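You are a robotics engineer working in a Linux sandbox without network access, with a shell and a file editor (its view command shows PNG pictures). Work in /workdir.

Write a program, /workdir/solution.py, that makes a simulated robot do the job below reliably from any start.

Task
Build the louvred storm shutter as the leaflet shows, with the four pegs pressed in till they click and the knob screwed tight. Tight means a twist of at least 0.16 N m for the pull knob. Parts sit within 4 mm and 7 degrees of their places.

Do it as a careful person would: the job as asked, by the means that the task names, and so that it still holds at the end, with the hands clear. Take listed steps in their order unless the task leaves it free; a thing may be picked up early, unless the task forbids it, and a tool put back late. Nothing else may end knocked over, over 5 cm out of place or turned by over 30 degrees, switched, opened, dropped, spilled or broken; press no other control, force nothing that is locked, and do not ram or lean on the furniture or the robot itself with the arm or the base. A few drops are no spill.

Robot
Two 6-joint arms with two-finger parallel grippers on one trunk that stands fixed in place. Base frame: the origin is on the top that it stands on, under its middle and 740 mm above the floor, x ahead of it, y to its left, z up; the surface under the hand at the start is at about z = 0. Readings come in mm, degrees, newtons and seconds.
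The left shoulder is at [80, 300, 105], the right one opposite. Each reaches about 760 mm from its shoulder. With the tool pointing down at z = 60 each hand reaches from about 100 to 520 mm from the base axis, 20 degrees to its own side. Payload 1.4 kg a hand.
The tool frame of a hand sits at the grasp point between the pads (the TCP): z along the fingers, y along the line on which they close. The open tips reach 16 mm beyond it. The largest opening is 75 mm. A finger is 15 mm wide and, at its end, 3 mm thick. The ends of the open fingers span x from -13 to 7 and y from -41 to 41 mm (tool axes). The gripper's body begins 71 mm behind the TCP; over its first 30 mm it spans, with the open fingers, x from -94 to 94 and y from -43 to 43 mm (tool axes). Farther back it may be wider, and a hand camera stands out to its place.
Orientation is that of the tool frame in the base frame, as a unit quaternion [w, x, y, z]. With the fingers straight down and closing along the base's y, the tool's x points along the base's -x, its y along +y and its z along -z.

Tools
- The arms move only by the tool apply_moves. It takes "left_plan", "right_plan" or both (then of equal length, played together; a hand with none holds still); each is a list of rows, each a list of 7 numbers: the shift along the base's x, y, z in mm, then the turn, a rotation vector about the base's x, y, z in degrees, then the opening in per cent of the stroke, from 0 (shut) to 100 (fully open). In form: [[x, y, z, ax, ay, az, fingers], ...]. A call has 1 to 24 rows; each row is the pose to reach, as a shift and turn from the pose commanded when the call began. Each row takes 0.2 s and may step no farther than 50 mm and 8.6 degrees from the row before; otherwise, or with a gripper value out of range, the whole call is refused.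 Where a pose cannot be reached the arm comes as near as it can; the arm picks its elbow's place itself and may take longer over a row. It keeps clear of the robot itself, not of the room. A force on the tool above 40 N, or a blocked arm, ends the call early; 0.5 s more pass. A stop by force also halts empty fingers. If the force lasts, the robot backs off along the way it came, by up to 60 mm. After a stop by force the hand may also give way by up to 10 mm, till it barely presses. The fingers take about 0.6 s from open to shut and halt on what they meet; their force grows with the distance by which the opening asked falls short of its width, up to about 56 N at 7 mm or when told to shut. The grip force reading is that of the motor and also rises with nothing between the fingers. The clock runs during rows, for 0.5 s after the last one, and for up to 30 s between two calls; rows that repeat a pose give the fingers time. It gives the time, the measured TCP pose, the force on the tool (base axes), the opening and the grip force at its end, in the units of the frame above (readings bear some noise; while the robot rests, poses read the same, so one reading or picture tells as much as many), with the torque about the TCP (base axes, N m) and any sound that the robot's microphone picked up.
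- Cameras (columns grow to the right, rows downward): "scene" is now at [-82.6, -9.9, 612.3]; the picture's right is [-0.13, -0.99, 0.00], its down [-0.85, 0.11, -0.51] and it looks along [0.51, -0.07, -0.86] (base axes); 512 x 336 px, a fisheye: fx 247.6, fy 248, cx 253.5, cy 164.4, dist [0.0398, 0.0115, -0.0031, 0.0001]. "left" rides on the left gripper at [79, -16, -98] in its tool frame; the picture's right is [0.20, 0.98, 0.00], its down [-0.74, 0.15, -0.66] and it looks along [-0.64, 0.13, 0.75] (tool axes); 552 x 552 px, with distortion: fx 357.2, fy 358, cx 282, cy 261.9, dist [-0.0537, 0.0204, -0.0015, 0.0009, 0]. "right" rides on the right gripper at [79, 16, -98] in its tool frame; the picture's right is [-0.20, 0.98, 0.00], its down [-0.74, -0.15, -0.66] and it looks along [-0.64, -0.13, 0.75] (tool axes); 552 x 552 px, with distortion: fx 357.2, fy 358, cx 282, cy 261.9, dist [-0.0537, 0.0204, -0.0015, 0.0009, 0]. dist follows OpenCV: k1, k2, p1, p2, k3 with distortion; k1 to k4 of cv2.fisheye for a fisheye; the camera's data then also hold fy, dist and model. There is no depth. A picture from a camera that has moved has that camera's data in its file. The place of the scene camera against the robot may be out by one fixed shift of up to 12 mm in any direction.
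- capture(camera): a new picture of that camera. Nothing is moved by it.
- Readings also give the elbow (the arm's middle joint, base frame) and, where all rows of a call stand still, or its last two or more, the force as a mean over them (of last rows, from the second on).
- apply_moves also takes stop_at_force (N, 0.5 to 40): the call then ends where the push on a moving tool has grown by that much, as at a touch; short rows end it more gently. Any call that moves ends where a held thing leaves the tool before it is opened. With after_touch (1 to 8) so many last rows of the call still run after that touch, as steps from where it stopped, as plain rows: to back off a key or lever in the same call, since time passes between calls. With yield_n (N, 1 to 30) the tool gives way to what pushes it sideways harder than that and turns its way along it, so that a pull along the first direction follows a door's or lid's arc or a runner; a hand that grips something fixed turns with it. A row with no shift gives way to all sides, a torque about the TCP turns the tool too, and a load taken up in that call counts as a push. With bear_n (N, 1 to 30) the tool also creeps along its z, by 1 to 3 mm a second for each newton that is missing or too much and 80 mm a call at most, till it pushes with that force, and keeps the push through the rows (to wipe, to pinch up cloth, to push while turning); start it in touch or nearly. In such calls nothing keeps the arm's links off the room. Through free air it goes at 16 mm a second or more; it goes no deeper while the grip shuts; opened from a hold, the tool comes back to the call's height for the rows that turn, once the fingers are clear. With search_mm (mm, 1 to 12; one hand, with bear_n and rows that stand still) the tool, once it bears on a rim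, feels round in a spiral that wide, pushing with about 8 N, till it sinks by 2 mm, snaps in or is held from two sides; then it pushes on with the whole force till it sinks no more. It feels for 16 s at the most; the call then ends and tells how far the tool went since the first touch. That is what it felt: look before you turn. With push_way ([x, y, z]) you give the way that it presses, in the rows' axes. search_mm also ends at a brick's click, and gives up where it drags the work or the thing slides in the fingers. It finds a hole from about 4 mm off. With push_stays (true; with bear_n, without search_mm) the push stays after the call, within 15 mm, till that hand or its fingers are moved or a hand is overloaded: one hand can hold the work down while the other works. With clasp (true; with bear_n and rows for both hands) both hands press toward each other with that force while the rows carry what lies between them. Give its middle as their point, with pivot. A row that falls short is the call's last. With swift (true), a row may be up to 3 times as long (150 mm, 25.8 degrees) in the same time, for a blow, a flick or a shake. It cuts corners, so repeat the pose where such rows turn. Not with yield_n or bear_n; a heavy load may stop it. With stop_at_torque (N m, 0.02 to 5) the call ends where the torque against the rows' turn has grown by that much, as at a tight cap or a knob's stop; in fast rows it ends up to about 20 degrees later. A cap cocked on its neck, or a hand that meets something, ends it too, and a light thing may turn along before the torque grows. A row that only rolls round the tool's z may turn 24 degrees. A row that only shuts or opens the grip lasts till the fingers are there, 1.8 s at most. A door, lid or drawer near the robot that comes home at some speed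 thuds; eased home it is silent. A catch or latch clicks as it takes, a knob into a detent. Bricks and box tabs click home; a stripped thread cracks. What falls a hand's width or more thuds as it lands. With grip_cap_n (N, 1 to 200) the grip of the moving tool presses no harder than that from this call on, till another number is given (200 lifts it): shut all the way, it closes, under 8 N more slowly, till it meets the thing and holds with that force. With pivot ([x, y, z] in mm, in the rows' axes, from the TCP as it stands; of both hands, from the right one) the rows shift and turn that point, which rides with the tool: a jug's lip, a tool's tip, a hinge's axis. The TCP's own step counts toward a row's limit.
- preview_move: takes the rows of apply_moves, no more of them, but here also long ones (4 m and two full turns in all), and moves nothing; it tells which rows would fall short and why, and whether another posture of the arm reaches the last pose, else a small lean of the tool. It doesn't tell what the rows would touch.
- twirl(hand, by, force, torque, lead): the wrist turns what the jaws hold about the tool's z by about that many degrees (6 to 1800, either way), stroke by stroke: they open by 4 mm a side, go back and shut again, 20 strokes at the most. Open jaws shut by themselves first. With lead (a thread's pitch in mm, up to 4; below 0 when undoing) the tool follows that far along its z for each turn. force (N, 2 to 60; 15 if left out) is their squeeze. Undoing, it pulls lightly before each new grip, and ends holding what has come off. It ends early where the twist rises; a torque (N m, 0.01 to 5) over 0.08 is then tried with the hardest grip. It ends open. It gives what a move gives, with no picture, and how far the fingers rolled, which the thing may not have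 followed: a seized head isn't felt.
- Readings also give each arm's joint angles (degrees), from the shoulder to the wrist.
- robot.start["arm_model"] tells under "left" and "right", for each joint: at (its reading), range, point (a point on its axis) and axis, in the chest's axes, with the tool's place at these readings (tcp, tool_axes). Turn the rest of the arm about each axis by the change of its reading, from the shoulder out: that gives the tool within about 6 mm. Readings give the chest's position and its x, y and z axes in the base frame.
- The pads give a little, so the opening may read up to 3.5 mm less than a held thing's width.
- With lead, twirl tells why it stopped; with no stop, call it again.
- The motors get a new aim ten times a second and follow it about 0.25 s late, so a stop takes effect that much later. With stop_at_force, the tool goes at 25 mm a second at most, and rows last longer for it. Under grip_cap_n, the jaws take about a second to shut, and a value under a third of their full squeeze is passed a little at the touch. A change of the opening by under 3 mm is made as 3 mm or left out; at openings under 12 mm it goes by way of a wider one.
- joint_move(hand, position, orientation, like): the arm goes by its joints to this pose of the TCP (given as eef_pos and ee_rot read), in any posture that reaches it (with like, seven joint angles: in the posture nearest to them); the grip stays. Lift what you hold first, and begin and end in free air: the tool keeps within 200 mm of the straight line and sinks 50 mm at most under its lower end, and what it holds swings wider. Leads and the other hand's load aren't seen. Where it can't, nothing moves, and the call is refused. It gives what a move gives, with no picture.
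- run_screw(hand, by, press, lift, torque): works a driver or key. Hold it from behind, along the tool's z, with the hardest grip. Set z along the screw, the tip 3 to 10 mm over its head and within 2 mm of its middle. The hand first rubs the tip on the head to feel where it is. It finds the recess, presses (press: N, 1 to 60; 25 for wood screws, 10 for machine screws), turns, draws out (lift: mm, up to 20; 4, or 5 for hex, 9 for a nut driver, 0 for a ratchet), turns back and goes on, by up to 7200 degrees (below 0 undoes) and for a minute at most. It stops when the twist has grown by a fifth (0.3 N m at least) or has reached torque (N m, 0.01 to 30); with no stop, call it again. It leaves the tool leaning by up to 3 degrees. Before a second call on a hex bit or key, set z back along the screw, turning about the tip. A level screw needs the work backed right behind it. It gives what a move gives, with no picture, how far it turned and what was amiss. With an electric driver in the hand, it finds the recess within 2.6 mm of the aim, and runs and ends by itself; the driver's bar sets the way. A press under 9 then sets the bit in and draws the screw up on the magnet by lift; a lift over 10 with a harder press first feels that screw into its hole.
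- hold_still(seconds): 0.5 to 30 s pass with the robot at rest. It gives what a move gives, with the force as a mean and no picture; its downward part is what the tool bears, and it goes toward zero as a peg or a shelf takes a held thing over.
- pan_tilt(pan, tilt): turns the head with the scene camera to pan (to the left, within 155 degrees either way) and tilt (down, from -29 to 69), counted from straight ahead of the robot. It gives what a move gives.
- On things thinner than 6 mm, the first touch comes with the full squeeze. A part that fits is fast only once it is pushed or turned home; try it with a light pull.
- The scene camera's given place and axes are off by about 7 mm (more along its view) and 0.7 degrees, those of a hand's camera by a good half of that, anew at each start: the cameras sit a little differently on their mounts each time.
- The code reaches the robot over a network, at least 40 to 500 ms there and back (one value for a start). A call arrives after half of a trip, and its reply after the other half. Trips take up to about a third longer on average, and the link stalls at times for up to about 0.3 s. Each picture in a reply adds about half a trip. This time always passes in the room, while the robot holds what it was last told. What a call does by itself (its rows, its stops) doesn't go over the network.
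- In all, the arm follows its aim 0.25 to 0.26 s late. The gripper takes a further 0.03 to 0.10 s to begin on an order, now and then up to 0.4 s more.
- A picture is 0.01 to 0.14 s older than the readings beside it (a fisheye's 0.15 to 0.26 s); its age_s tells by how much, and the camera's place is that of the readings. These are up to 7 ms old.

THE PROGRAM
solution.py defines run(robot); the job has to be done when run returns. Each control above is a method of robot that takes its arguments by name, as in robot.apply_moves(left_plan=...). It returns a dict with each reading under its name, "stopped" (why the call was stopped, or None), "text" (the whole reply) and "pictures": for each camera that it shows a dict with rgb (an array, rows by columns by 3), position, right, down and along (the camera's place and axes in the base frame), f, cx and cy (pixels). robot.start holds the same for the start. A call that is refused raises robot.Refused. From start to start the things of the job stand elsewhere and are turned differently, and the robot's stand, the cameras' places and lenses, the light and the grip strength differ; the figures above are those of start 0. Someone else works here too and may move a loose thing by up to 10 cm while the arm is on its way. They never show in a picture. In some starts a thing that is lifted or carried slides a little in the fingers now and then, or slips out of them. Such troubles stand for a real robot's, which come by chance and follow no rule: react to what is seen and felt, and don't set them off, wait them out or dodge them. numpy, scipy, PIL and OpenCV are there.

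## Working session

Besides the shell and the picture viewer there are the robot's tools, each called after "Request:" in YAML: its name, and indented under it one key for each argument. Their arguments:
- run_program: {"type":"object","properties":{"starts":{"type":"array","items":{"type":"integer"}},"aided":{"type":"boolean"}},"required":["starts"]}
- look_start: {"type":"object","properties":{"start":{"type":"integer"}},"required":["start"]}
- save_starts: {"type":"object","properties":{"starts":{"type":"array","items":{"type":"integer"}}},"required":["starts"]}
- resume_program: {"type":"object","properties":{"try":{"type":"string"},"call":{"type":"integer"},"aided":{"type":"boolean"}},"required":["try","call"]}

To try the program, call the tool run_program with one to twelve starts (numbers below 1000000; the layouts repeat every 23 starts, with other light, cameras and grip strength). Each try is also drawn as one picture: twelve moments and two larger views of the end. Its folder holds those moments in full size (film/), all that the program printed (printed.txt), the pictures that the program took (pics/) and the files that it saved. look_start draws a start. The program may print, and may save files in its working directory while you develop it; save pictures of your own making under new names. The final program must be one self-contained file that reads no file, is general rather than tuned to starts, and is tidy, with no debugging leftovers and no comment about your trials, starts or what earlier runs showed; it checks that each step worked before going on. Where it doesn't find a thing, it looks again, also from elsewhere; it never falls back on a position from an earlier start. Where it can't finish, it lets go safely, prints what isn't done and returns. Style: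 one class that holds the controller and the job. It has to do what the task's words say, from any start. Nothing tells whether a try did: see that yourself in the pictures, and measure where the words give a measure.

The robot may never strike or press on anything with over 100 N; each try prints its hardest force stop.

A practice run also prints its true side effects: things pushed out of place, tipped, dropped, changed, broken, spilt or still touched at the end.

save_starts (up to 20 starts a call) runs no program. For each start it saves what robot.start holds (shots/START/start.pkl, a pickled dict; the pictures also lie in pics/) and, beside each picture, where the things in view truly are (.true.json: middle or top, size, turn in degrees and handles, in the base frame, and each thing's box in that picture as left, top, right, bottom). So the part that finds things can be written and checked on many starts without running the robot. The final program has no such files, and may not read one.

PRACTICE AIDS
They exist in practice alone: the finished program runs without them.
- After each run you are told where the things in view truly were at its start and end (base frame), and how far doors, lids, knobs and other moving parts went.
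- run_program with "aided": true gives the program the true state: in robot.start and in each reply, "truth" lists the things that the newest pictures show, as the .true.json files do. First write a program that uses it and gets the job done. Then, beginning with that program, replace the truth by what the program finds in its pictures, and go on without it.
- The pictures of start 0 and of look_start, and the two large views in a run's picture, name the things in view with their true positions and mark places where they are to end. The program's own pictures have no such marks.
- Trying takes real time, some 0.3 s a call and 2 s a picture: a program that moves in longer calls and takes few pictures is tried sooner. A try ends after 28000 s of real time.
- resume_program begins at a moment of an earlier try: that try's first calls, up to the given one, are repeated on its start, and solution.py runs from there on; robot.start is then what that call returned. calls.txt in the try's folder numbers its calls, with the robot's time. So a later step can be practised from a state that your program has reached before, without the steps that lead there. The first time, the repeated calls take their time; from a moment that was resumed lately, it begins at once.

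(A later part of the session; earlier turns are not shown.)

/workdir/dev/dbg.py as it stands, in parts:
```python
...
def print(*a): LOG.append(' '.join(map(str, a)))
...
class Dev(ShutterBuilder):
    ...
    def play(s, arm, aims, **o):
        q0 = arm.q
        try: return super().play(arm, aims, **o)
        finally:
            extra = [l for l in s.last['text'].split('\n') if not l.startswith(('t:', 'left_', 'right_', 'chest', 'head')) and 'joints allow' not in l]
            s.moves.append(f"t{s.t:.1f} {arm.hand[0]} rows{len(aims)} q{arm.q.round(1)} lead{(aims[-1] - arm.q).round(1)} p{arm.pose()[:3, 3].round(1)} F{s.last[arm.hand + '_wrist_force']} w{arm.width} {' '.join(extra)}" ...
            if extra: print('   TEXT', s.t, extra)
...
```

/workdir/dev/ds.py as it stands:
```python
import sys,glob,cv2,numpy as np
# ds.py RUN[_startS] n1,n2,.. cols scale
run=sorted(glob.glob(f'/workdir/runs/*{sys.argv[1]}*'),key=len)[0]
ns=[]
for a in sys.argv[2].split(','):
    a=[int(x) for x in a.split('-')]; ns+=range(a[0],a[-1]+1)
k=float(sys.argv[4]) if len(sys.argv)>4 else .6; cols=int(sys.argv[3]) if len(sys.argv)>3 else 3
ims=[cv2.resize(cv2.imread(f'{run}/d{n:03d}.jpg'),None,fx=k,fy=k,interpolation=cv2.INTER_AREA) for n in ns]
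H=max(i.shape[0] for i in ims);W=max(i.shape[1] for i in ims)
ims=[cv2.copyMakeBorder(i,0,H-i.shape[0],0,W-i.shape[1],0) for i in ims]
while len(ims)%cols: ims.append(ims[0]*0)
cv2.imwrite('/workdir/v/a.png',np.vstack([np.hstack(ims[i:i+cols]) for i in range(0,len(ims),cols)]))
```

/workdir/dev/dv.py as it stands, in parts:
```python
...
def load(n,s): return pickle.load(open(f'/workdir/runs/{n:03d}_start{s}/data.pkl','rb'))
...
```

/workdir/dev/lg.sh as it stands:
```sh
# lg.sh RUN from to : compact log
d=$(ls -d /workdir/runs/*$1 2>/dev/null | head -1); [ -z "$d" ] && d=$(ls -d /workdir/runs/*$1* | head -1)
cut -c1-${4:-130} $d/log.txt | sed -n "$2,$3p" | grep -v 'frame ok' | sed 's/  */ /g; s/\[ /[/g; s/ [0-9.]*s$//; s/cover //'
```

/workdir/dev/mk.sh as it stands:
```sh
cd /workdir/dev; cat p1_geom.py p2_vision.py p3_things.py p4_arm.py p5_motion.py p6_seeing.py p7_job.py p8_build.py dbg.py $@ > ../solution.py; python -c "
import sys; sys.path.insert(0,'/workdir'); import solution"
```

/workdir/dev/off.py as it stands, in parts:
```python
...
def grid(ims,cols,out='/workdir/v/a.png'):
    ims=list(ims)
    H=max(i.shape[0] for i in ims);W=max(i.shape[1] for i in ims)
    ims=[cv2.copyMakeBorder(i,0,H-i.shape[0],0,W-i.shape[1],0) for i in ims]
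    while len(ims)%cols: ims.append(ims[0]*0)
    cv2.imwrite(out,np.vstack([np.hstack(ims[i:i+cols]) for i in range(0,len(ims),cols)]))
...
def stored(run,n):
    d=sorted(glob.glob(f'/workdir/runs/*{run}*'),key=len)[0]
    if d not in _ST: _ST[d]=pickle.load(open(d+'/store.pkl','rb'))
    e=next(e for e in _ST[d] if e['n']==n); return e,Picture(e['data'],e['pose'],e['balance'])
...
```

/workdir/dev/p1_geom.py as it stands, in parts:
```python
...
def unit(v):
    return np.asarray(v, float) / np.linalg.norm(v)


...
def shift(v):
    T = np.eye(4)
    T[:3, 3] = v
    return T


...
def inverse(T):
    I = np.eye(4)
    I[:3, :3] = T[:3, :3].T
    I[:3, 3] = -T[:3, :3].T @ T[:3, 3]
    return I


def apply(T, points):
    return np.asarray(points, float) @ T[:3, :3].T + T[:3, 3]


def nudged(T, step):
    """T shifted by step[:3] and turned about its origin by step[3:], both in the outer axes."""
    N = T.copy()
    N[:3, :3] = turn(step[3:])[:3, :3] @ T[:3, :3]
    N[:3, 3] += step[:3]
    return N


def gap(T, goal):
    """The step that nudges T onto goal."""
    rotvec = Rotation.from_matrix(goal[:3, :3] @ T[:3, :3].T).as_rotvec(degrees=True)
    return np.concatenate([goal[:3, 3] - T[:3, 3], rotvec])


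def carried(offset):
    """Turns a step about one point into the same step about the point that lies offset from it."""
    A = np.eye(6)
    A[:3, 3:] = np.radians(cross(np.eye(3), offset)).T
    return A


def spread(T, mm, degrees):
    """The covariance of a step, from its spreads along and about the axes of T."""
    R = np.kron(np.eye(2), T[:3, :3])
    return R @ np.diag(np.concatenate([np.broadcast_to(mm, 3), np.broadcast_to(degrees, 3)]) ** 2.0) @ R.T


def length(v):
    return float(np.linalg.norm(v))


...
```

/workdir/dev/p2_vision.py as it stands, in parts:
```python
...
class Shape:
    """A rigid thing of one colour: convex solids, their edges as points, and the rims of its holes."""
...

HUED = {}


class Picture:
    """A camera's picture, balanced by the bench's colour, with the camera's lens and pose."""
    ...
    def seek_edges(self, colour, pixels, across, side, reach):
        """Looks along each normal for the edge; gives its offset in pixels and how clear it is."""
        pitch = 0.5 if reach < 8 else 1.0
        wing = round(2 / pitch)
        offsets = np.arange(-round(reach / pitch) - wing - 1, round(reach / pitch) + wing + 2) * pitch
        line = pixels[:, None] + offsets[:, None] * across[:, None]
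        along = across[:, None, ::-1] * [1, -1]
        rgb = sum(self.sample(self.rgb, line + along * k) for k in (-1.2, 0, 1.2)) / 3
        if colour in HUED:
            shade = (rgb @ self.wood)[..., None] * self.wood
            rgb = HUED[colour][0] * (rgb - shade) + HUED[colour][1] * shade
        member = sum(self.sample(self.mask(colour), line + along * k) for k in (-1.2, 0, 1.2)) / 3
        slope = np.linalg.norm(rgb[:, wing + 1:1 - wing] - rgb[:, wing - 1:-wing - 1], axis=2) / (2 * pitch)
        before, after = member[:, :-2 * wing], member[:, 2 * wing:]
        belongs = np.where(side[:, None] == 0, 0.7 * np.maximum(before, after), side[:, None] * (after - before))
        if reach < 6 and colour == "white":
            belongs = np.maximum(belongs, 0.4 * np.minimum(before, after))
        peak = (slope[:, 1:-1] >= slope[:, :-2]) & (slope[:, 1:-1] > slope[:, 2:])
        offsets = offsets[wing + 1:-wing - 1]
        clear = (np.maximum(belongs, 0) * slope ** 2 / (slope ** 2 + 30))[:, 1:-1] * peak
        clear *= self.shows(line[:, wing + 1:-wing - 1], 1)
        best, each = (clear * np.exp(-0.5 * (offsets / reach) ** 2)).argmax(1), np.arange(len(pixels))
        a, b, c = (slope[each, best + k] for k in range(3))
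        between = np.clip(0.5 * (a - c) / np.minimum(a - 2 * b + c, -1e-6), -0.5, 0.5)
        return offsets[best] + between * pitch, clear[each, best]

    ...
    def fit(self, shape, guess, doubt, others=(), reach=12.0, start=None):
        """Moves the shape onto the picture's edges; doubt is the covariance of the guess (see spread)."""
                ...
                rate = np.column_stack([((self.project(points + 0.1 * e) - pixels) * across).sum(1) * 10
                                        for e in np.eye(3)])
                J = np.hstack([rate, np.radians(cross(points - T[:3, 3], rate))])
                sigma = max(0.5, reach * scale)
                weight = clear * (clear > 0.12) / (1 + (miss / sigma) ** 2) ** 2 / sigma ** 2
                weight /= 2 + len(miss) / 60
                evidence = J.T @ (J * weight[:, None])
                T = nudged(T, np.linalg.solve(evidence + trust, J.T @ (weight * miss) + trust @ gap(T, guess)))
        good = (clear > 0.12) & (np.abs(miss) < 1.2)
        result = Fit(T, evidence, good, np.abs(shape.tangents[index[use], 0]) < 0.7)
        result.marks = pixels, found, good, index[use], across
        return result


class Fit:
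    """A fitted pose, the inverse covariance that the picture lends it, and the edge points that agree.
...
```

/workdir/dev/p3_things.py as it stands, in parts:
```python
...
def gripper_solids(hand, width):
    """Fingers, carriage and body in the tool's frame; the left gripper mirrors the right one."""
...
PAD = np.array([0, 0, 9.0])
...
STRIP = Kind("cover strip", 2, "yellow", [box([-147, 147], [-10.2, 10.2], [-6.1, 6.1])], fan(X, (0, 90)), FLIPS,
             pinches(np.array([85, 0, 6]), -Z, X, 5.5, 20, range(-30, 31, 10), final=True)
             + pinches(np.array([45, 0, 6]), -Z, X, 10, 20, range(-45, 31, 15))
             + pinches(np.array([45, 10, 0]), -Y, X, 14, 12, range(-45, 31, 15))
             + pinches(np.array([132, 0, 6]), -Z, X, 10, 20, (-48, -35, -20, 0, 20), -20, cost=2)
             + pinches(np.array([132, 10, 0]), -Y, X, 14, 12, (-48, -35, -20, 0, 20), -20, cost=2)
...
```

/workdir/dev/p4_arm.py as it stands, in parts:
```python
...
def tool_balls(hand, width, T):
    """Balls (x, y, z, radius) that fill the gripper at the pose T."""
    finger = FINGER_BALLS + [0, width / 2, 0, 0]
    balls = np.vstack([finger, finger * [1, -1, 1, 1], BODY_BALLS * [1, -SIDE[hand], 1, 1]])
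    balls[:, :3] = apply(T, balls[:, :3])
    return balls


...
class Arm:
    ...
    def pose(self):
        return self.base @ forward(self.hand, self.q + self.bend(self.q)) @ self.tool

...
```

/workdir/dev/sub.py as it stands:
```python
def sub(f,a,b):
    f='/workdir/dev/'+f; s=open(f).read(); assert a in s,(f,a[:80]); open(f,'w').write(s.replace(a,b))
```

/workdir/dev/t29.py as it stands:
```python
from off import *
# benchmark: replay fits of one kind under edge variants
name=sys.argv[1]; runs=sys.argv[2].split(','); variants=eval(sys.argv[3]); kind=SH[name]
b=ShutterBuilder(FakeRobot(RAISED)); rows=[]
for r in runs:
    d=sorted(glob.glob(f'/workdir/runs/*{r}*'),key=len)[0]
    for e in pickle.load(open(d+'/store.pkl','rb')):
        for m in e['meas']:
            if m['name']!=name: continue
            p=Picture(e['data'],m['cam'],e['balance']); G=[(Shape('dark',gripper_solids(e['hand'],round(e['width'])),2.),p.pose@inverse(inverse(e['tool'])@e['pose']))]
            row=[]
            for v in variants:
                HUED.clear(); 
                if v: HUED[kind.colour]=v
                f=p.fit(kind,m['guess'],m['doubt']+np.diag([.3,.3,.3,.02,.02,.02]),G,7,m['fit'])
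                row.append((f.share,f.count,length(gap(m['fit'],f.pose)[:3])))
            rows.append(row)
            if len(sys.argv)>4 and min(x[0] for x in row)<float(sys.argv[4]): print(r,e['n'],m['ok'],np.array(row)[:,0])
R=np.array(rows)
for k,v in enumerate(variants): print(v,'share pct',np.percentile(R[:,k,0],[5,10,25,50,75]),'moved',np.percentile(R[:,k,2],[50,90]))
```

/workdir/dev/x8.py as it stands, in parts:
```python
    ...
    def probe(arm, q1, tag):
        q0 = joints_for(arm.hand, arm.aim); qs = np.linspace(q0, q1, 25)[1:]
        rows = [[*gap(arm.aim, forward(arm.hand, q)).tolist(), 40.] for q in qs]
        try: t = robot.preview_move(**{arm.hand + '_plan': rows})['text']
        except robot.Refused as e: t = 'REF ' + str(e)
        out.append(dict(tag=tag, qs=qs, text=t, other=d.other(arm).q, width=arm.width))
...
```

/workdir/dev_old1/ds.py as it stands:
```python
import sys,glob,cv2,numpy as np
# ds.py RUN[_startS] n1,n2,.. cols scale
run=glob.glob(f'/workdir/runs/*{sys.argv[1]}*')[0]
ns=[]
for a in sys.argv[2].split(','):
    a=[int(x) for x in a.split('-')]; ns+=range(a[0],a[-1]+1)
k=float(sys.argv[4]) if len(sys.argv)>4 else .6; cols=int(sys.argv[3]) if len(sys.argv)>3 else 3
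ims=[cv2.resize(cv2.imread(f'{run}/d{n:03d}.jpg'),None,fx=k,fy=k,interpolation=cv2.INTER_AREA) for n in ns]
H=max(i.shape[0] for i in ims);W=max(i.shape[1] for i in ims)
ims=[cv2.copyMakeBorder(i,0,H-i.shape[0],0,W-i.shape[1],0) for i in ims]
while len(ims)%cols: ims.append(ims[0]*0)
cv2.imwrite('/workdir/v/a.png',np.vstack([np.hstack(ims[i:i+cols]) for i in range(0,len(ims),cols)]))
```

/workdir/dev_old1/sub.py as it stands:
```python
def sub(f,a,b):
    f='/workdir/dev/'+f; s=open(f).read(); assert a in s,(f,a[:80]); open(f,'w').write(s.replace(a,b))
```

View /workdir/v/a.png

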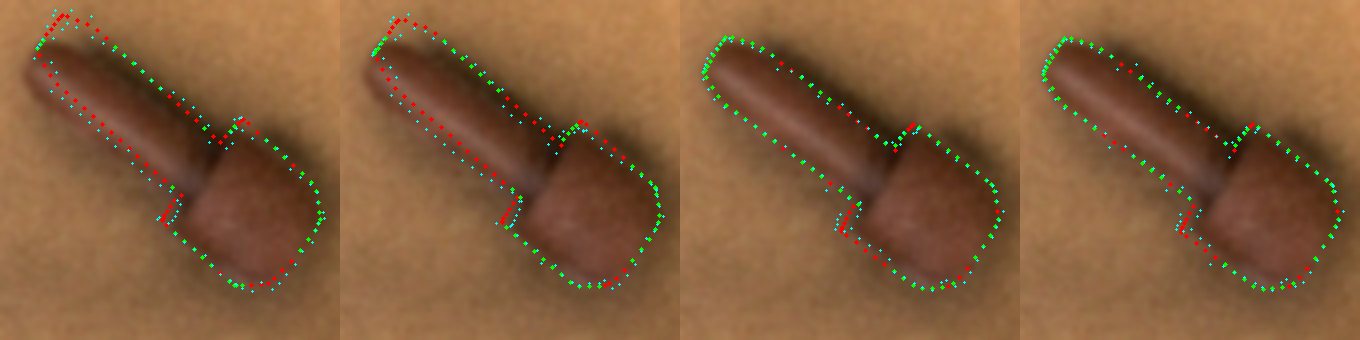

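```bash
cd /workdir/dev; python - <<'E'
from sub import sub
sub('p2_vision.py','good = (clear > 0.12) & (np.abs(miss) < 1.2)','good = (clear > 0.12) & (np.abs(miss) < max(1.2, 0.6 * np.median(np.linalg.norm(rate, axis=1))))')
E
python t29.py peg 031_start0,031_start1,031_start6,026 "[None,(3.5,.7),(4,.5)]" 0.55; python t29.py knob 026,027,028 "[None,(2,.6),(2,.3)]" 0.55;  python t29.py 'cover strip' 031_start22,031_start6 "[None,(2,.6),(2,.3)]" 0.55
```

```text
031_start0 144 True [0.71 0.51 0.54]
031_start0 145 True [0.48 0.59 0.65]
031_start0 151 False [0.1  0.06 0.09]
031_start0 152 True [0.52 0.51 0.49]
031_start0 172 False [0.01 0.01 0.  ]
031_start0 173 False [0.07 0.04 0.  ]
031_start0 175 False [0.3 0.3 0.3]
031_start1 65 False [0.33 0.33 0.3 ]
031_start1 82 False [0.12 0.09 0.12]
031_start1 84 False [0. 0. 0.]
031_start1 99 True [0.49 0.49 0.49]
031_start1 101 True [0.58 0.46 0.44]
031_start6 98 True [0.23 0.27 0.31]
026 66 True [0.47 0.44 0.45]
026 71 False [0.04 0.09 0.1 ]
026 73 True [0.46 0.45 0.46]
026 74 False [0.38 0.38 0.33]
026 76 True [0.54 0.56 0.57]
026 86 True [0.55 0.62 0.64]
None share pct [0.23 0.48 0.69 0.8  0.87] moved [0.11 0.57]
(3.5, 0.7) share pct [0.26 0.46 0.65 0.8  0.88] moved [0.19 0.81]
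(4, 0.5) share pct [0.29 0.46 0.64 0.8  0.88] moved [0.24 0.94]
None share pct [0.85 0.86 0.89 0.91 0.92] moved [0.08 0.13]
(2, 0.6) share pct [0.87 0.88 0.9  0.93 0.96] moved [0.19 0.27]
(2, 0.3) share pct [0.89 0.9  0.91 0.93 0.96] moved [0.24 0.37]
031_start22 85 False [0.4  0.41 0.42]
031_start22 88 False [0.53 0.52 0.4 ]
031_start22 100 False [0.24 0.24 0.24]
031_start22 100 False [0.27 0.26 0.26]
031_start22 101 False [0.23 0.23 0.23]
031_start22 101 False [0.26 0.26 0.26]
031_start22 102 False [0.54 0.55 0.56]
031_start22 102 False [0.53 0.55 0.57]
031_start22 103 False [0.56 0.54 0.54]
031_start22 103 True [0.56 0.54 0.54]
None share pct [0.26 0.45 0.59 0.83 0.93] moved [0.22 2.18]
(2, 0.6) share pct [0.26 0.45 0.6  0.85 0.93] moved [0.31 1.79]
(2, 0.3) share pct [0.26 0.41 0.58 0.85 0.93] moved [0.57 2.12]
```

```bash
cd /workdir/dev; python - <<'E'
from sub import sub
sub('p2_vision.py','''        if colour in HUED:
            shade = (rgb @ self.wood)[..., None] * self.wood
            rgb = HUED[colour][0] * (rgb - shade) + HUED[colour][1] * shade
''','''        if colour == "brown":  # by hue rather than by brightness, which shadows change as much
            rgb = 4 * rgb - 3.45 * (rgb @ self.wood)[..., None] * self.wood
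''')
sub('p2_vision.py','HUED = {}\n\n\n','')
E
sh lg.sh 031_start22 210 290; python ds.py 031_start22 84-88,97-103 4 0.6
```

```text
 #82 r strip ok n258 0.80/0.5 x14 d [-4.5 2.3 3. 0.8 0.9 0.3]
 look_at [318. -284. 6.] strip
 forget strip [318. -284. 6.]
 #83 r strip ok n321 0.93/0.6 x9 d [-0.3 0.2 4.1 -26.4 1.3 -1.5]
 plan @[348. -360.]>R2>@[399. -56.] t738
 #84 r strip ok n174 0.63/0.1 x24 d [-0. 1. 1.1 7.3 -0.4 0.2]
 #85 r strip NO n94 0.47/0.1 x14 d [0. 0.1 0. -0.1 -0. -0.1]
SETBACK the strip is not where it was
strip 1 t756 call342
 look_at [347. -359. 10.] strip
 forget strip [347. -359. 10.]
 #86 r rest NO n141 0.48/0.4 x7 d [-0.6 -7. 0.3 0.1 -0.9 -0.3]
 #86 r strip ok n207 0.82/0.6 x10 d [-3.8 0.3 3.4 11.6 -0.3 0.5]
 plan @[340. -358.]>R2>@[399. -56.] t763
 #87 r strip ok n168 0.56/0.3 x24 d [-0.8 1.7 1.2 8.2 -0.1 0.1]
 #88 r strip NO n136 0.53/0.3 x14 d [13.5 1.6 0.8 -0.4 -0. -0. ]
SETBACK the strip is not where it was
strip 1 t781 call351
 look_at [339. -356. 11.] strip
 #89 r frame NO n0 0.00/0.0 x2 d [0. 0. 0. 0. 0. 0.]
 forget strip [339. -356. 11.]
 #89 r peg block NO n109 0.52/0.6 x9 d [2.3 -2.7 -1.4 0.3 0.1 -1.3]
 #89 r rest ok n139 0.58/0.4 x7 d [0.2 -6.6 -2.4 -0.2 -0.8 -0.1]
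 #89 r strip ok n221 0.91/1.0 x9 d [-12. 0.9 -0.2 0.2 0.1 0.7]
 plan @[335. -357.]>R3>@[399. -56.] t788
 #90 r strip ok n174 0.96/1.0 x1 d [0.5 -2.2 0.7 -1.1 -0.2 -0.1]
 #91 r strip ok n231 0.97/1.0 x1 d [-0.6 0.2 0. -0.4 0.1 0. ]
 #92 r strip* ok n102 0.93/0.9 x1 d [-0.1 0.4 -0.9 0. 0.3 0.1]
 plan @[336. -357.]>Rh>@[399. -56.] t810
 #93 r strip* ok n93 0.85/0.7 x1 d [0.1 -0.1 -0.1 -0.5 0. -0.1]
 miss 25.5 [-1.28 0.23 -24.41 0.41 0.21 0.04]
 #94 r strip* ok n101 0.89/0.6 x1 d [-0.1 -0.1 1. 0.3 0. 0. ]
 miss 1.4 [0.44 0.88 0.69 -0.15 -0.2 -0.11]
 lowered [1.48 -0.52 1.85 0.31 -0.07 -0.27]
 lowered [0.72 2.94 0.77 0.03 -0.38 0.04]
 lowered [1.82 1.13 3.34 0.86 -0.1 -0.06]
 lowered [-0.19 -0.03 1.86 -0.08 -0.06 -0.08]
 #95 r strip* ok n94 0.94/0.9 x1 d [-0.1 0. 0.6 0.3 0. 0.1]
 now [0.25 -1.56 3.91 -0.33 -0.25 -0.06] [46.37 44.66]
 #96 r strip ok n155 0.99/1.0 x1 d [0.2 -1.1 0.1 0. -0. -0.1]
 seated [-1.12 -0.24 0.06 -0. -0.04 -0.09]
strip 2 t836 call380
 plan @[302. -278.]>R30>@[134. -588.]>R2>@[220. -56.] t836
 #97 r strip ok n230 0.83/0.4 x9 d [-0.8 -2. 5.5 -2.8 -0.2 -0.5]
 #98 r strip ok n205 0.97/1.0 x9 d [7.8 -0.5 1. 0.2 -0.2 0.1]
 #99 r strip* NO n32 0.24/0.7 x6 d [0. 0.2 0.9 0.2 0.8 0.2]
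 #99 r strip* ok n75 0.56/0.0 x25 d [1.6 2.4 9.1 1. -3.4 1.4]
 plan @[302. -273.]>Rh>L0>@[220. -56.] t858
 #100 r strip* NO n32 0.24/0.0 x14 d [0.8 1.1 -0.3 -0.2 -0.1 -0.2]
 #100 r strip* NO n35 0.26/0.0 x25 d [1.1 1.9 -0.4 -1.1 0.5 0. ]
SETBACK the right camera does not make out the strip in the hand
strip 2 t872 call395
 plan @[290. -30.]>Rh>L0>@[220. -56.] t872
 #101 r strip* NO n33 0.24/0.0 x14 d [1. 1. -0.4 -0.2 -0.1 -0.2]
 #101 r strip* NO n34 0.25/0.0 x25 d [0.9 2.1 -0.3 -1.1 0.5 -0.1]
SETBACK the right camera does not make out the strip in the hand
strip 2 t879 call398
 plan @[289. -30.]>Rh>L21>@[98. -60.]>L2>@[220. -56.] t879
 #102 r strip* NO n73 0.54/0.0 x14 d [0.2 0.2 -0.4 -0.3 0. 0.1]
 #102 r strip* NO n72 0.53/0.0 x25 d [-0.2 0.9 -0.1 0.2 1.6 1.1]
SETBACK the right camera does not make out the strip in the hand
strip 2 t888 call401
 plan @[375. 43.]>Rh>L21>@[106. -48.]>L2>@[220. -56.] t888
 #103 r strip* NO n73 0.54/0.0 x14 d [0.3 0.2 -0.5 -0.4 0.1 -0.1]
 #103 r strip* ok n75 0.55/0.0 x25 d [0.2 0.7 -0.5 -0.1 1.3 0.7]
 #104 l strip ok n151 0.79/0.5 x21 d [-0.5 -0.2 -2. -0.4 -0.7 0. ]
 #105 l strip ok n110 0.85/0.7 x13 d [0.3 1. 1.2 -0.4 -0.3 0.1]
 closed to 0.0
SETBACK the left hand missed the strip
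ne 1887, in fill
 arm, goal = self.fetch(seat)
 ~~~~~~~~~~^^^^^^
 File "solution.py", line 1589, in fetch
 self.hand_over(holder, chain[2][1])
 ~~~~~~~~~~~~~~^^^^^^^^^^^^^^^^^^^^^
```

View /workdir/v/a.png

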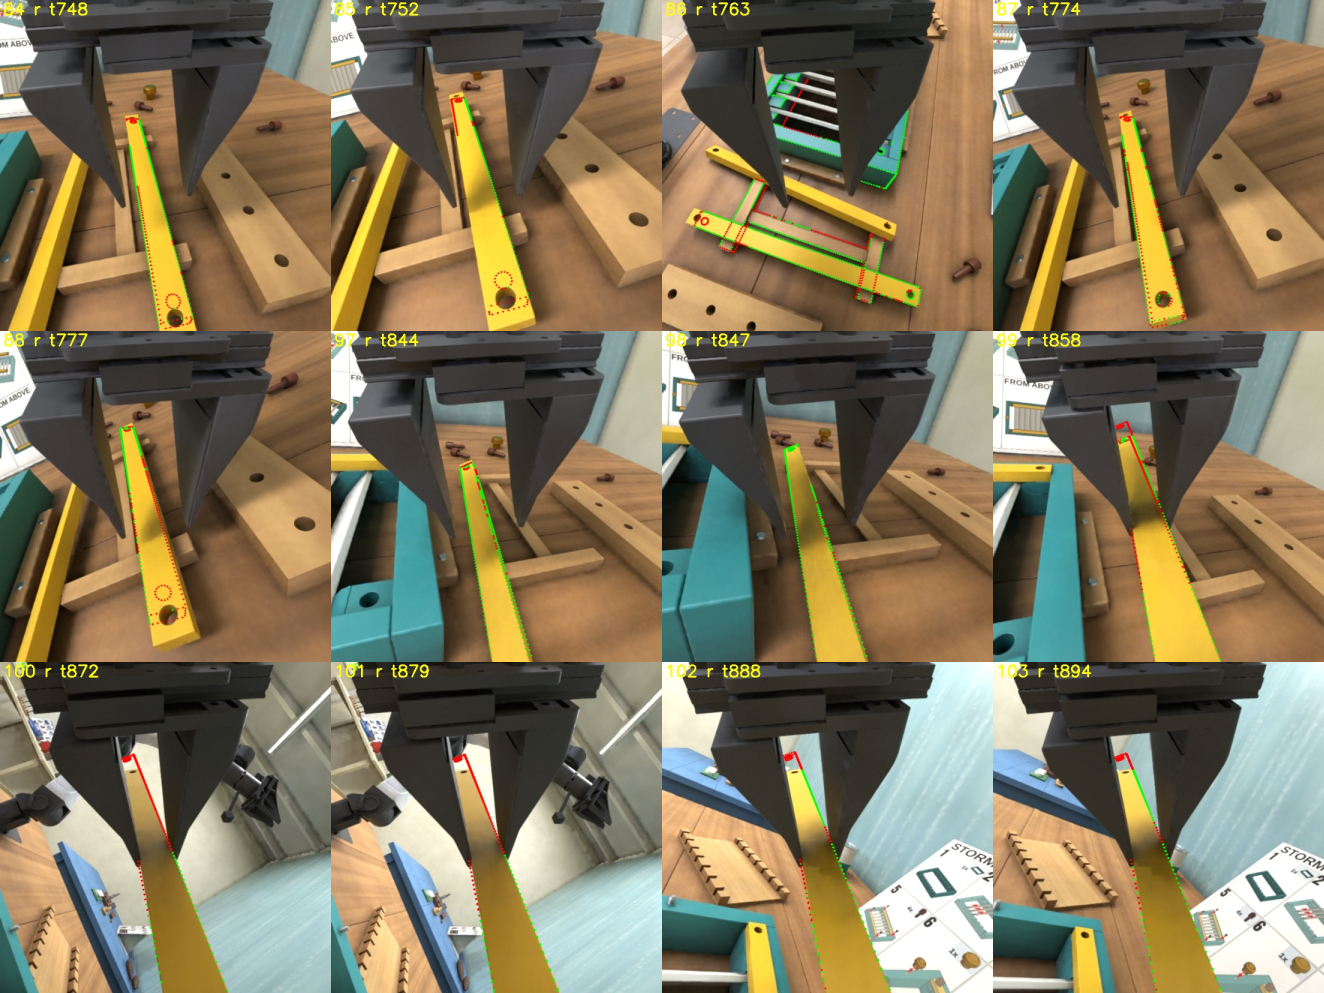

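```bash
cd /workdir/dev; cat > t30.py <<'E'
from off import *
rng=np.random.default_rng(0); ims=[]
for n in (99,102):
    e,p=stored('031_start22',n); m=e['meas'][0]; p.pose=m['cam']; T=p.pose@inverse(inverse(e['tool'])@e['pose'])
    G=[(Shape('dark',gripper_solids(e['hand'],round(e['width'])),2.),T)]; g=m['guess']; print('width',e['width'],'hold',(inverse(T)@g).round(2))
    lever=carried(g[:3,3]-apply(T,PAD)); D=lever@spread(T,[12,1,12],[12,8,3])@lever.T
    fs=[p.fit(STRIP,g,D,G,15,nudged(g,rng.multivariate_normal(np.zeros(6),D))) for _ in range(150)]
    fs.sort(key=Fit.worth,reverse=True)
    for f in fs[:4]: print(n,f.count,round(f.share,2),round(f.ends,2),gap(inverse(T@shift(PAD))@g,inverse(T@shift(PAD))@f.pose).round(1))
    f=fs[0]; im=np.clip(p.rgb[...,::-1]*1.2,0,255).astype(np.uint8).copy()
    for x,ok in zip(f.marks[0],f.marks[2]): cv2.circle(im,tuple(np.round(x*8).astype(int).tolist()),8,(0,255,0) if ok else (0,0,255),-1,cv2.LINE_AA,3)
    ims.append(im[::-1,::-1])
grid(ims,2)
E
python t30.py; grep -n 'rows' ../runs/031_start22/moves.txt | awk -F't' '$2+0>845 && $2+0<875' | cut -c1-190
```

```text
width 19.5 hold [[  0.96  -0.07  -0.26 -39.09]
 [ -0.    -0.96   0.28  -0.  ]
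 [ -0.27  -0.27  -0.93  29.16]
 [  0.     0.     0.     1.  ]]
99 124 0.93 0.64 [ 6.1 -1.6 -4.5  1.8  0.5 -0. ]
99 124 0.92 0.64 [ 6.5 -1.6 -4.7  1.6  0.4  0. ]
99 123 0.92 0.64 [ 6.4 -1.7 -4.7  2.3  0.6 -0.1]
99 123 0.91 0.71 [ 6.  -1.6 -4.8  2.1  0.3 -0.1]
width 19.5 hold [[  0.98  -0.06  -0.2  -43.12]
 [ -0.01  -0.97   0.25   0.54]
 [ -0.21  -0.24  -0.95  20.51]
 [  0.     0.     0.     1.  ]]
102 120 0.93 0.77 [ 5.5 -1.5  7.3 -6.9  4.2  2.7]
102 120 0.93 0.69 [ 4.9 -1.5  7.6 -6.9  4.2  2.7]
102 120 0.93 0.69 [ 4.7 -1.5  7.8 -6.9  4.2  2.7]
102 119 0.93 0.77 [ 6.  -1.4  7.1 -6.9  4.2  2.7]
246:t846.6 r rows4 q[ 19.8 -18.3 136.7  51.  107.3  28.1] lead[-0.1  1.2  0.8 -1.7  1.4 -0.7] p[ 244.6 -265.3   51.5] F[-1.9, 1.9, 3.2] w39.4 
247:t849.9 r rows7 q[ 17.1 -13.6 138.9  43.2 106.7  24.8] lead[-0.5  0.8  1.  -2.1 -1.1 -0.8] p[ 259.4 -270.5   28.8] F[-1.3, 1.6, 3.1] w39.4 
248:t851.0 r rows2 q[ 17.1 -13.6 138.9  43.1 106.7  24.7] lead[-0.6  0.9  1.  -2.2 -1.1 -0.7] p[ 259.8 -270.5   28.8] F[-1.7, 0.9, 5.0] w39.1 
249:t852.2 r rows2 q[ 17.  -13.5 138.9  43.1 106.7  24.8] lead[-0.6  0.9  1.  -2.4 -1.1  0.7] p[ 259.8 -270.9   28.6] F[-1.0, 0.2, 3.4] w39.4 
250:t853.4 r rows2 q[ 16.9 -13.5 138.9  42.8 106.8  24.8] lead[-0.6  0.9  1.  -2.2 -1.2  0.8] p[ 261.1 -271.1   28.7] F[-1.5, 0.5, 4.2] w39.4 
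251:t855.0 r rows4 q[ 16.9 -14.  138.7  42.9 106.9  24.8] lead[ 0.   0.3  0.  -0.1 -0.1  0. ] p[ 262.5 -270.9   31.2] F[-1.8, 0.2, 2.8] w19.5 
252:t857.6 r rows9 q[ 19.  -17.9 128.2  58.4 107.1  27.1] lead[ 1.  -1.4 -1.5  1.8  1.5  1.3] p[ 255.2 -265.5   86.6] F[0.2, -1.3, -4.6] w19.5 
253:t870.6 r rows37 q[ 33.9 -38.4 156.9 -25.2  59.1 -72.4] lead[ 0.5  0.3  1.  -2.3 -1.2 -1. ] p[316.2 -66.6 214.7] F[0.6, -0.9, 3.4] w19.5 
254:t872.1 r rows4 q[ 33.7 -38.4 156.9 -25.1  59.2 -72.3] lead[ 0.2 -0.2 -0.2 -0.1 -0.1 -0.1] p[317.1 -67.7 214.2] F[0.4, 1.1, -1.0] w19.5 
```

View /workdir/v/a.png

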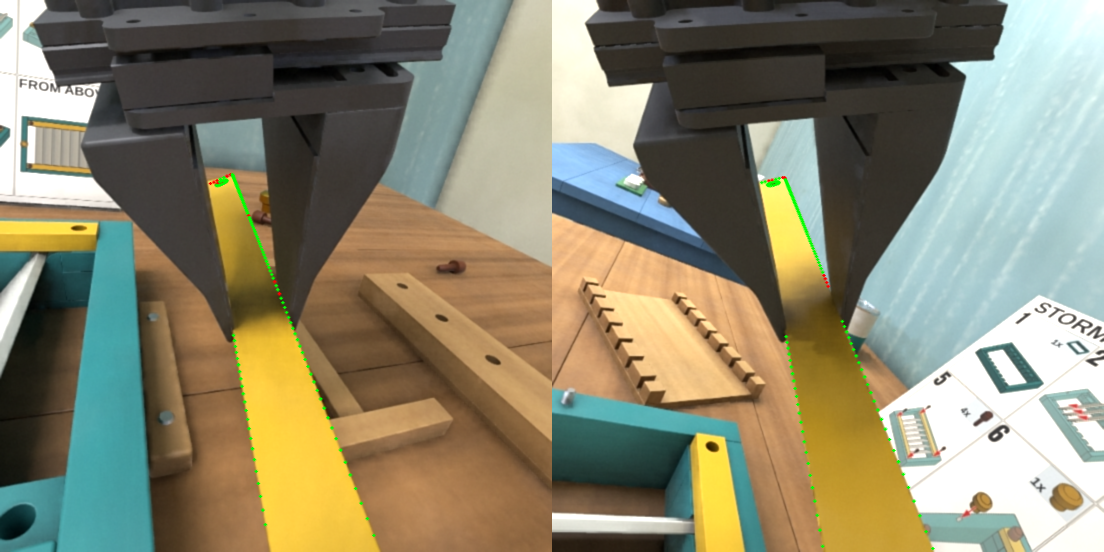

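```bash
cd /workdir/dev; sh lg.sh 031_start0 243 256; echo ...; sh lg.sh 031_start0 372 412; echo ...;  sh lg.sh 031_start0 545 592
```

```text
 #100 r strip* ok n137 0.93/0.9 x1 d [0.1 -0.1 -0.3 -0.2 0. -0. ]
 now [-1.65 -0.66 2.3 -0.45 0.17 0.05] [45.05 42.75]
 #101 r strip ok n171 0.99/1.0 x1 d [-1.4 -0.4 0.1 0.1 -0.1 -0.1]
 seated [-0.38 1.35 0.09 -0.1 -0.09 -0.05]
strip 2 t767 call376
 plan @[302. -296.]>R4>@[219. -67.] t767
 #102 r strip ok n101 0.58/0.0 x25 d [0.1 1. 0.9 7.5 0.1 0. ]
 #103 r strip NO n49 0.49/0.0 x15 d [-0.1 0.7 0.1 -0.3 0. -0.1]
SETBACK the strip is not where it was
strip 2 t781 call381
 look_at [302. -295. 7.] strip
...
 miss 5.9 [0.66 -4.15 3.69 -0.54 -0.18 -0.25]
 #147 r peg* ok n30 0.77/0.7 x4 d [-0. -0.1 0.2 0.2 -0.1 -0. ]
 miss 1.4 [-1.19 0.59 -0.23 -0.05 0.01 0.02]
 #148 r peg* ok n29 0.83/0.8 x1 d [0. 0.1 -0.2 0.1 -0. -0. ]
 miss 0.4 [0.01 -0.3 0.12 -0.11 0.16 -0.03]
 lowered [0.02 1.22 2.49 0.44 0.06 0.13]
 lowered [0.59 0.83 3.75 0.21 -0.01 0.16]
 #149 r peg ok n34 0.89/0.9 x1 d [-0.2 -1.6 -2.7 0.7 -0. -0.2]
 seated [-0.2 -1.54 7.37 0.66 -0.02 -0. ]
 press with right 2.8523538862887565 10.000000000000012 [0. -5.88 -4.14 0.24 0.04 -0.01]
 #150 r peg ok n50 1.00/1.0 x1 d [0.8 -0.8 2.5 1.1 -0.3 0. ]
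 proud 9.936120733914507 [0.53 -2.26 9.94 1.5 1.44 -105.13]
 press 5 [3.75 -1.37 6.41 0.2 -1.29 -0.36] [2.7, -0.1, 12.6]
 press 10 [3.69 -1.41 5.52 0.2 -1.28 -0.36] [2.1, -1.7, 17.8]
 press 15 [3.56 -1.16 4.46 0.27 -1.16 -0.35] [1.7, -0.3, 22.8]
 press 20 [2.23 -1.57 2.68 0.18 -0.87 -0.35] [0.3, -0.2, 24.6]
 press 25 [1.24 -0.53 -2.05 0.16 -0.05 -0.31] [-0.7, -0.7, 26.0]
 TEXT 1170.6 ['heard: snap', 'stops so far: 1, the hardest at 40 N', 'stopped in row 3 (right hand): the force on the tool passe
SETBACK the right arm was stopped: stopped in row 3 (right hand): the force on the tool passed its limit at 40 N (the readings are
 TEXT 1173.2 ['stops so far: 1, the hardest at 40 N']
peg 2 t1173 call592
 press with right 4.2223840236414985 10.000000000000012 [0. -5.88 -4.17 0.22 -0.17 -0.03]
 TEXT 1176.4 ['stops so far: 1, the hardest at 40 N']
 #151 r peg NO n6 0.12/0.1 x5 d [0.2 0.2 -0.1 0.1 -0.1 0. ]
 proud 9.936120733914507 [0.53 -2.26 9.94 1.5 1.44 -105.13]
 TEXT 1180.0 ['stops so far: 1, the hardest at 40 N']
 TEXT 1181.1 ['stops so far: 1, the hardest at 40 N']
 TEXT 1182.2 ['stops so far: 1, the hardest at 40 N']
 TEXT 1185.5 ['stops so far: 1, the hardest at 40 N']
 TEXT 1186.8 ['stops so far: 1, the hardest at 40 N']
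 TEXT 1188.6 ['stops so far: 1, the hardest at 40 N']
 TEXT 1191.1 ['stops so far: 1, the hardest at 40 N']
 #152 r peg ok n41 0.82/0.9 x1 d [0.3 0.1 -0.5 -0. -0.2 0.1]
 seated [0.27 0.12 -0.41 -0. -0.23 0. ]
...
 press 15 [8.13 5.18 -14.34 2.15 -1.39 0.01] [1.0, -0.1, 6.9]
 TEXT 1365.2 ['stops so far: 1, the hardest at 40 N']
 press 20 [8.03 5.82 -15.19 2.37 -1.36 0.02] [1.3, 0.2, 10.5]
 TEXT 1366.5 ['stops so far: 1, the hardest at 40 N']
 press 25 [8.1 5.84 -15.19 2.37 -1.37 -0.08] [0.0, 0.0, 16.2]
 TEXT 1368.1 ['stops so far: 1, the hardest at 40 N']
 press 30 [8.08 6. -16.06 2.46 -1.33 -0.18] [0.8, -1.9, 21.0]
 TEXT 1369.5 ['stops so far: 1, the hardest at 40 N']
 press 35 [6.84 7.34 -19.08 3.07 -0.99 -0.17] [2.1, -0.7, 24.2]
 TEXT 1372.6 ['stops so far: 1, the hardest at 40 N']
 TEXT 1374.3 ['stops so far: 1, the hardest at 40 N']
 TEXT 1376.2 ['stops so far: 1, the hardest at 40 N']
 #172 l peg NO n1 0.02/0.0 x7 d [-0. -0. 0.1 0. -0. -0. ]
 TEXT 1383.8 ['stops so far: 1, the hardest at 40 N']
 #173 l peg NO n2 0.07/0.2 x8 d [-0.5 -0.6 0.4 0.1 -0. 0.1]
 TEXT 1386.7 ['stops so far: 1, the hardest at 40 N']
 #174 l peg ok n24 0.92/1.0 x1 d [-6.4 2.4 0.1 -0.2 -0.4 1. ]
 seated [-3.62 3.86 13.18 -0.81 -0.95 0. ]
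SETBACK the peg is not in its seat
peg 3 t1387 call719
 plan @[215. 73.]>R1>@[219. 69.] t1387
 TEXT 1392.5 ['stops so far: 1, the hardest at 40 N']
 TEXT 1396.5 ['stops so far: 1, the hardest at 40 N']
 #175 r peg NO n29 0.47/0.5 x7 d [0.1 -0.2 -1. -0.9 0.2 -0.4]
SETBACK the peg is not where it was
peg 3 t1396 call722
 look_at [215. 73. 74.] peg
 TEXT 1401.0 ['stops so far: 1, the hardest at 40 N']
 TEXT 1408.5 ['stops so far: 1, the hardest at 40 N']
 forget peg [215. 73. 74.]
 plan @[22. -161.]>L34>@[90. 102.]>L2>@[219. 69.] t1408
 TEXT 1426.7 ['stops so far: 1, the hardest at 40 N']
 #177 l peg ok n80 0.81/0.9 x1 d [0.7 -0.3 -0.2 -0. 2. -0. ]
 TEXT 1428.6 ["left hand out of reach, approached as far as the arm can: row 4 (row 4: the arm would meet the robot's body; shor
SETBACK the left arm was stopped: out of reach
 TEXT 1430.9 ['stops so far: 1, the hardest at 40 N']
peg 3 t1431 call732
 plan @[23. -162.]>R34>@[60. -116.]>L3>@[219. 69.] t1431
 TEXT 1439.1 ['stops so far: 1, the hardest at 40 N']
 TEXT 1443.1 ['stops so far: 1, the hardest at 40 N']
 #178 r peg ok n78 0.90/0.9 x1 d [-0.4 0.4 -0. -1.2 4.9 0.2]
 TEXT 1444.3 ["right hand out of reach, approached as far as the arm can: row 1 (row 1: the arm would meet the robot's body; sho
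SETBACK the right arm was stopped: out of reach
 TEXT 1446.5 ['stops so far: 1, the hardest at 40 N']
```

```bash
cd /workdir/dev; sed -i "s/and 'joints allow' not in l\]/and 'joints allow' not in l and 'stops so far' not in l]/" dbg.py; sed -i "s/grep -v 'frame ok'/grep -v 'frame ok' | grep -v \"\\\\['stops so far\"/" lg.sh; sh lg.sh 031_start0 413 546 | grep -v 'peg\* ok' | tail -48; python ds.py 031_start0 102,103,150,151,169-176 4 0.6
```

```text
peg 3 t1191 call603
 plan @[478. -402.]>R24>@[488. -442.]>R1>@[219. 69.] t1191
 #153 r peg ok n80 0.88/0.9 x1 d [-1.2 0.2 -0.3 0.4 -0.5 -0.9]
 #154 r peg ok n76 0.77/0.8 x3 d [-0.4 0.2 -0.1 0.1 0.1 -0.1]
 plan @[455. -404.]>Rh>@[92. -494.]>R0>@[219. 69.] t1216
 #157 r peg ok n79 0.82/0.9 x1 d [-1.4 -2.4 0.4 3.5 -0.8 -0.3]
 plan @[91. -496.]>R0>@[219. 69.] t1233
 #158 r peg ok n64 0.80/0.9 x7 d [0.9 -0.2 0.1 -1.2 -0.3 0.9]
 #159 r peg ok n66 0.76/0.8 x3 d [-0.9 -0.1 0.1 0.1 0. -0.3]
 plan @[78. -492.]>Rh>@[219. 69.] t1257
 miss 22.0 [-0.2 -3.54 -21.47 -1.22 0.76 0. ]
 miss 1.2 [-0.06 0.03 1.15 -0.15 0.17 0.03]
 #163 r strip ok n43 0.61/0.9 x2 d [-0.4 0.2 -0.1 -0. -0. 0.1]
 offset [1.23 -0.57 -0. ]
 miss 10.9 [1.2 -0.38 -10.78 -0.26 0.31 0.01]
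 miss 2.7 [1.86 1.13 1.43 0.48 0.14 -0.22]
 miss 1.7 [0.11 -1.41 -0.51 -0.29 -0.09 -0.17]
 miss 1.1 [0.29 -0.92 -0.22 -0.1 -0.06 -0.24]
 lowered [1.22 5.69 9.81 2.02 -0.35 -0.12]
 lowered [0.02 -0.29 -1.83 0.01 -0.12 0.14]
 miss 5.1 [2.23 1.53 4.23 0.16 0.09 -0.19]
 miss 0.9 [-0.3 0.75 -0.12 0.09 0.17 0.07]
 lowered [0.35 1.62 0.24 0.06 0. 0.09]
 lowered [0.84 0.15 4.97 0.61 -0.41 -0.33]
 #170 r peg ok n48 0.81/1.0 x1 d [1. 1.2 3.5 -0. -0.2 1. ]
 seated [0.95 1.17 13.48 -0.02 -0.24 0. ]
 press with left 2.1050707638924706 10.000000000000012 [0. -4.5 -4.36 -0.01 -0.05 0.04]
 #171 l peg ok n50 0.96/0.9 x1 d [1.9 0.2 -0.4 -0.5 -0.3 -0.2]
 proud 13.108779727737655 [2.77 1.41 13.11 0.49 -0.92 -149.16]
 press 5 [13.71 -6.85 11.98 -1.85 -3.6 0.14] [3.3, -0.5, 14.8]
 press 10 [15.1 -1.73 -5.74 -0.02 -3.46 0.1 ] [-0.6, 1.3, 2.1]
 press 15 [8.13 5.18 -14.34 2.15 -1.39 0.01] [1.0, -0.1, 6.9]
```

View /workdir/v/a.png

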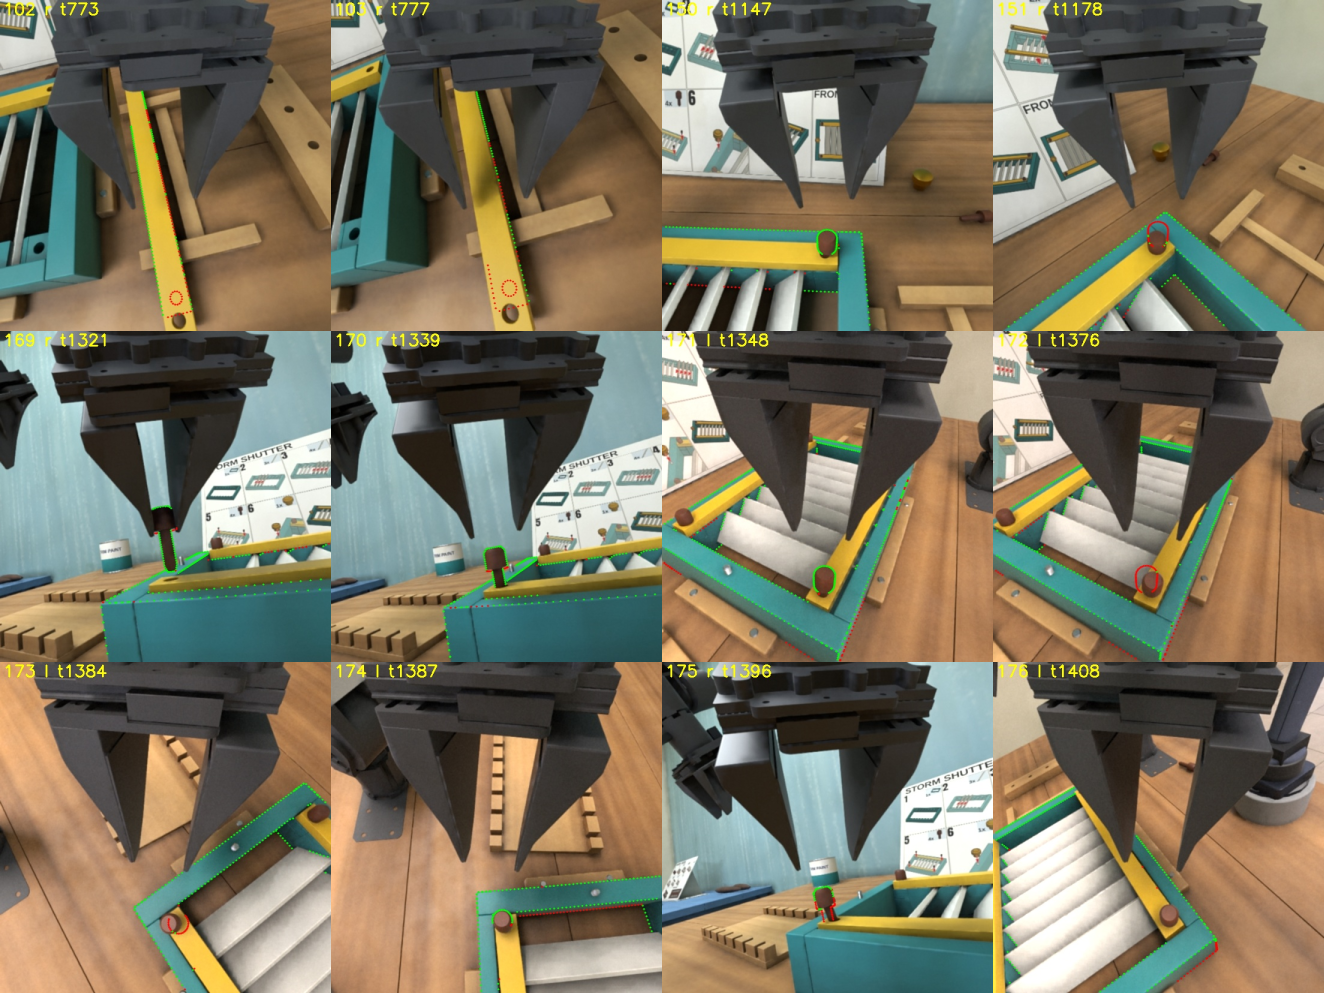

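```bash
cd /workdir/dev; ls x*.py; cat x13.py 2>/dev/null | head -40; tail -30 ../runs/033_start13/log.txt | cut -c1-160
```

```text
x1.py
x10.py
x11.py
x12.py
x13.py
x14.py
x2.py
x3.py
x4.py
x5.py
x6.py
x7.py
x8.py
x9.py
def _b(s):
    import re
    for a in s.arms: s.reset_aim(a); a.errors *= 0
    for a in s.arms: s.follow(a, [a.q - [0, 20, 0, 0, 0, 0], RAISED])
    L, R = s.arms; out = []
    s.follow(L, [np.array([-70, -40, 115, 65, 90, 0.])]); s.follow(R, [np.array([0, 0, 100, 75, 90, 0.])])
    for az, z in ((0, 15), (90, 15), (-90, 15), (0, 70)):
      for pitch, side in ((0, 0), (20, 0), (40, 0), (-20, 0), (0, 30)) if z == 15 and az <= 0 else ((0, 0), (20, 0)):
        for roll in (-110, -90, -60, -30, 0, 30, 60, 90, 110):
            F = lambda r: shift([60, -300, 0]) @ turn(Z * az) @ shift([r, 0, z]) @ turn(Y * pitch) @ turn(X * side) @ DOWN @ turn(Z * roll)
            q = joints_for('right', F(250)); Ts = [forward('right', x) for x in np.linspace(R.q, q, 5)[1:]] + [F(r) for r in range(240, 40, -10)]
            try: t = s.robot.preview_move(right_plan=[[*gap(R.aim, T).tolist(), 40] for T in Ts])['text']
            except Exception as e: t = 'REFUSED ' + str(e)
            out.append((az, z, pitch, side, roll, Ts, t))
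    pickle.dump(out, open('probe.pkl', 'wb'))
Dev.build = _b
END t 28.3
```

```bash
cd /workdir/dev; cat > t31.py <<'E'
from off import *
import re
from scipy.optimize import differential_evolution
P=pickle.load(open('/workdir/runs/033_start13/probe.pkl','rb')); lim=[]
for az,z,pitch,side,roll,Ts,t in P:
    m=re.search(r'row (\d+): the arm would meet the robot.s body; short by ([\d.]+)',t)
    if not m or az==90 or pitch==40: continue
    k=int(m[1])-1
    if k<5: continue
    T=Ts[k].copy(); d=unit(Ts[k-1][:3,3]-T[:3,3]); T[:3,3]+=d*min(float(m[2]),10 if 0 else 99)
    lim.append((az,z,pitch,side,roll,T,length(T[:2,3]-[60,-300])))
print(len(lim))
B=[tool_balls('right',30,l[5])-[60,-300,0,0] for l in lim]
def gaps(p):
    r,h,hx,hy,hz,m2=p; o=[]
    for b in B:
        d1=np.hypot(np.hypot(b[:,0],b[:,1]),np.maximum(b[:,2]-h,0))-r-b[:,3]
        d2=np.linalg.norm(np.maximum(np.abs(b[:,:3])-[hx,hy,hz],0),axis=1)-m2-b[:,3]
        o.append(min(d1.min(),d2.min()))
    return np.array(o)
r=differential_evolution(lambda p:np.abs(gaps(p)).mean(),[(20,100),(0,250),(0,80),(0,130),(0,60),(0,90)],seed=0,maxiter=60,popsize=10)
print(r.x,r.fun); g=gaps(r.x)
last=None
for l,x in zip(lim,g):
    if l[:4]!=last: print('\n',l[:4],end=' '); last=l[:4]
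    print(f'{l[4]}:{l[6]:.0f}({x:+.0f})',end=' ')
E
python t31.py
```

```text
84
[ 61.98 116.67  80.   128.7   60.     0.  ] 6.412728982603299

 (0, 15, 0, 0) -110:138(+5) -90:126(+9) -60:116(+5) -30:157(-2) 0:165(+0) 30:109(-9) 60:117(+6) 90:130(+13) 110:138(+5) 
 (0, 15, 20, 0) -110:115(+9) -90:106(+5) -60:95(-3) -30:120(+7) 0:125(+6) 30:57(-21) 60:93(-4) 90:107(+6) 110:115(+9) 
 (0, 15, -20, 0) -110:154(-5) -90:128(-11) -60:130(-4) -30:191(+1) 0:199(+2) 30:154(-1) 60:124(-8) 90:134(-5) 110:149(-5) 
 (0, 15, 0, 30) -90:130(+10) -60:122(-4) -30:99(-1) 0:157(-0) 30:143(-1) 60:99(-13) 90:116(-9) 110:131(-17) 
 (-90, 15, 0, 0) -110:172(-4) -90:170(+4) -60:158(-2) -30:158(-1) 0:165(+0) 30:128(-10) 60:159(-1) 90:170(+4) 
 (-90, 15, 20, 0) -110:156(+2) -90:153(+3) -60:145(-3) -30:120(-10) 0:125(-4) 30:121(-10) 60:146(-2) 90:153(+3) 
 (-90, 15, -20, 0) -110:200(-5) -90:192(+4) -60:178(-3) -30:192(+1) 0:198(+1) 30:154(-10) 60:179(-2) 90:194(+6) 
 (-90, 15, 0, 30) -90:167(+0) -60:163(+3) -30:137(-8) 0:156(-1) 30:144(-7) 60:146(-13) 90:167(-4) 
 (0, 70, 0, 0) -110:134(+27) -90:124(+22) -60:117(+18) -30:129(-0) 0:136(-1) 30:87(-1) 60:116(+17) 90:125(+23) 110:134(+27) 
 (0, 70, 20, 0) -110:114(+13) -90:106(+5) -60:101(+2) -30:82(-1) 0:99(+8) 30:78(-1) 60:101(+2) 90:107(+6) 110:114(+13) 
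```

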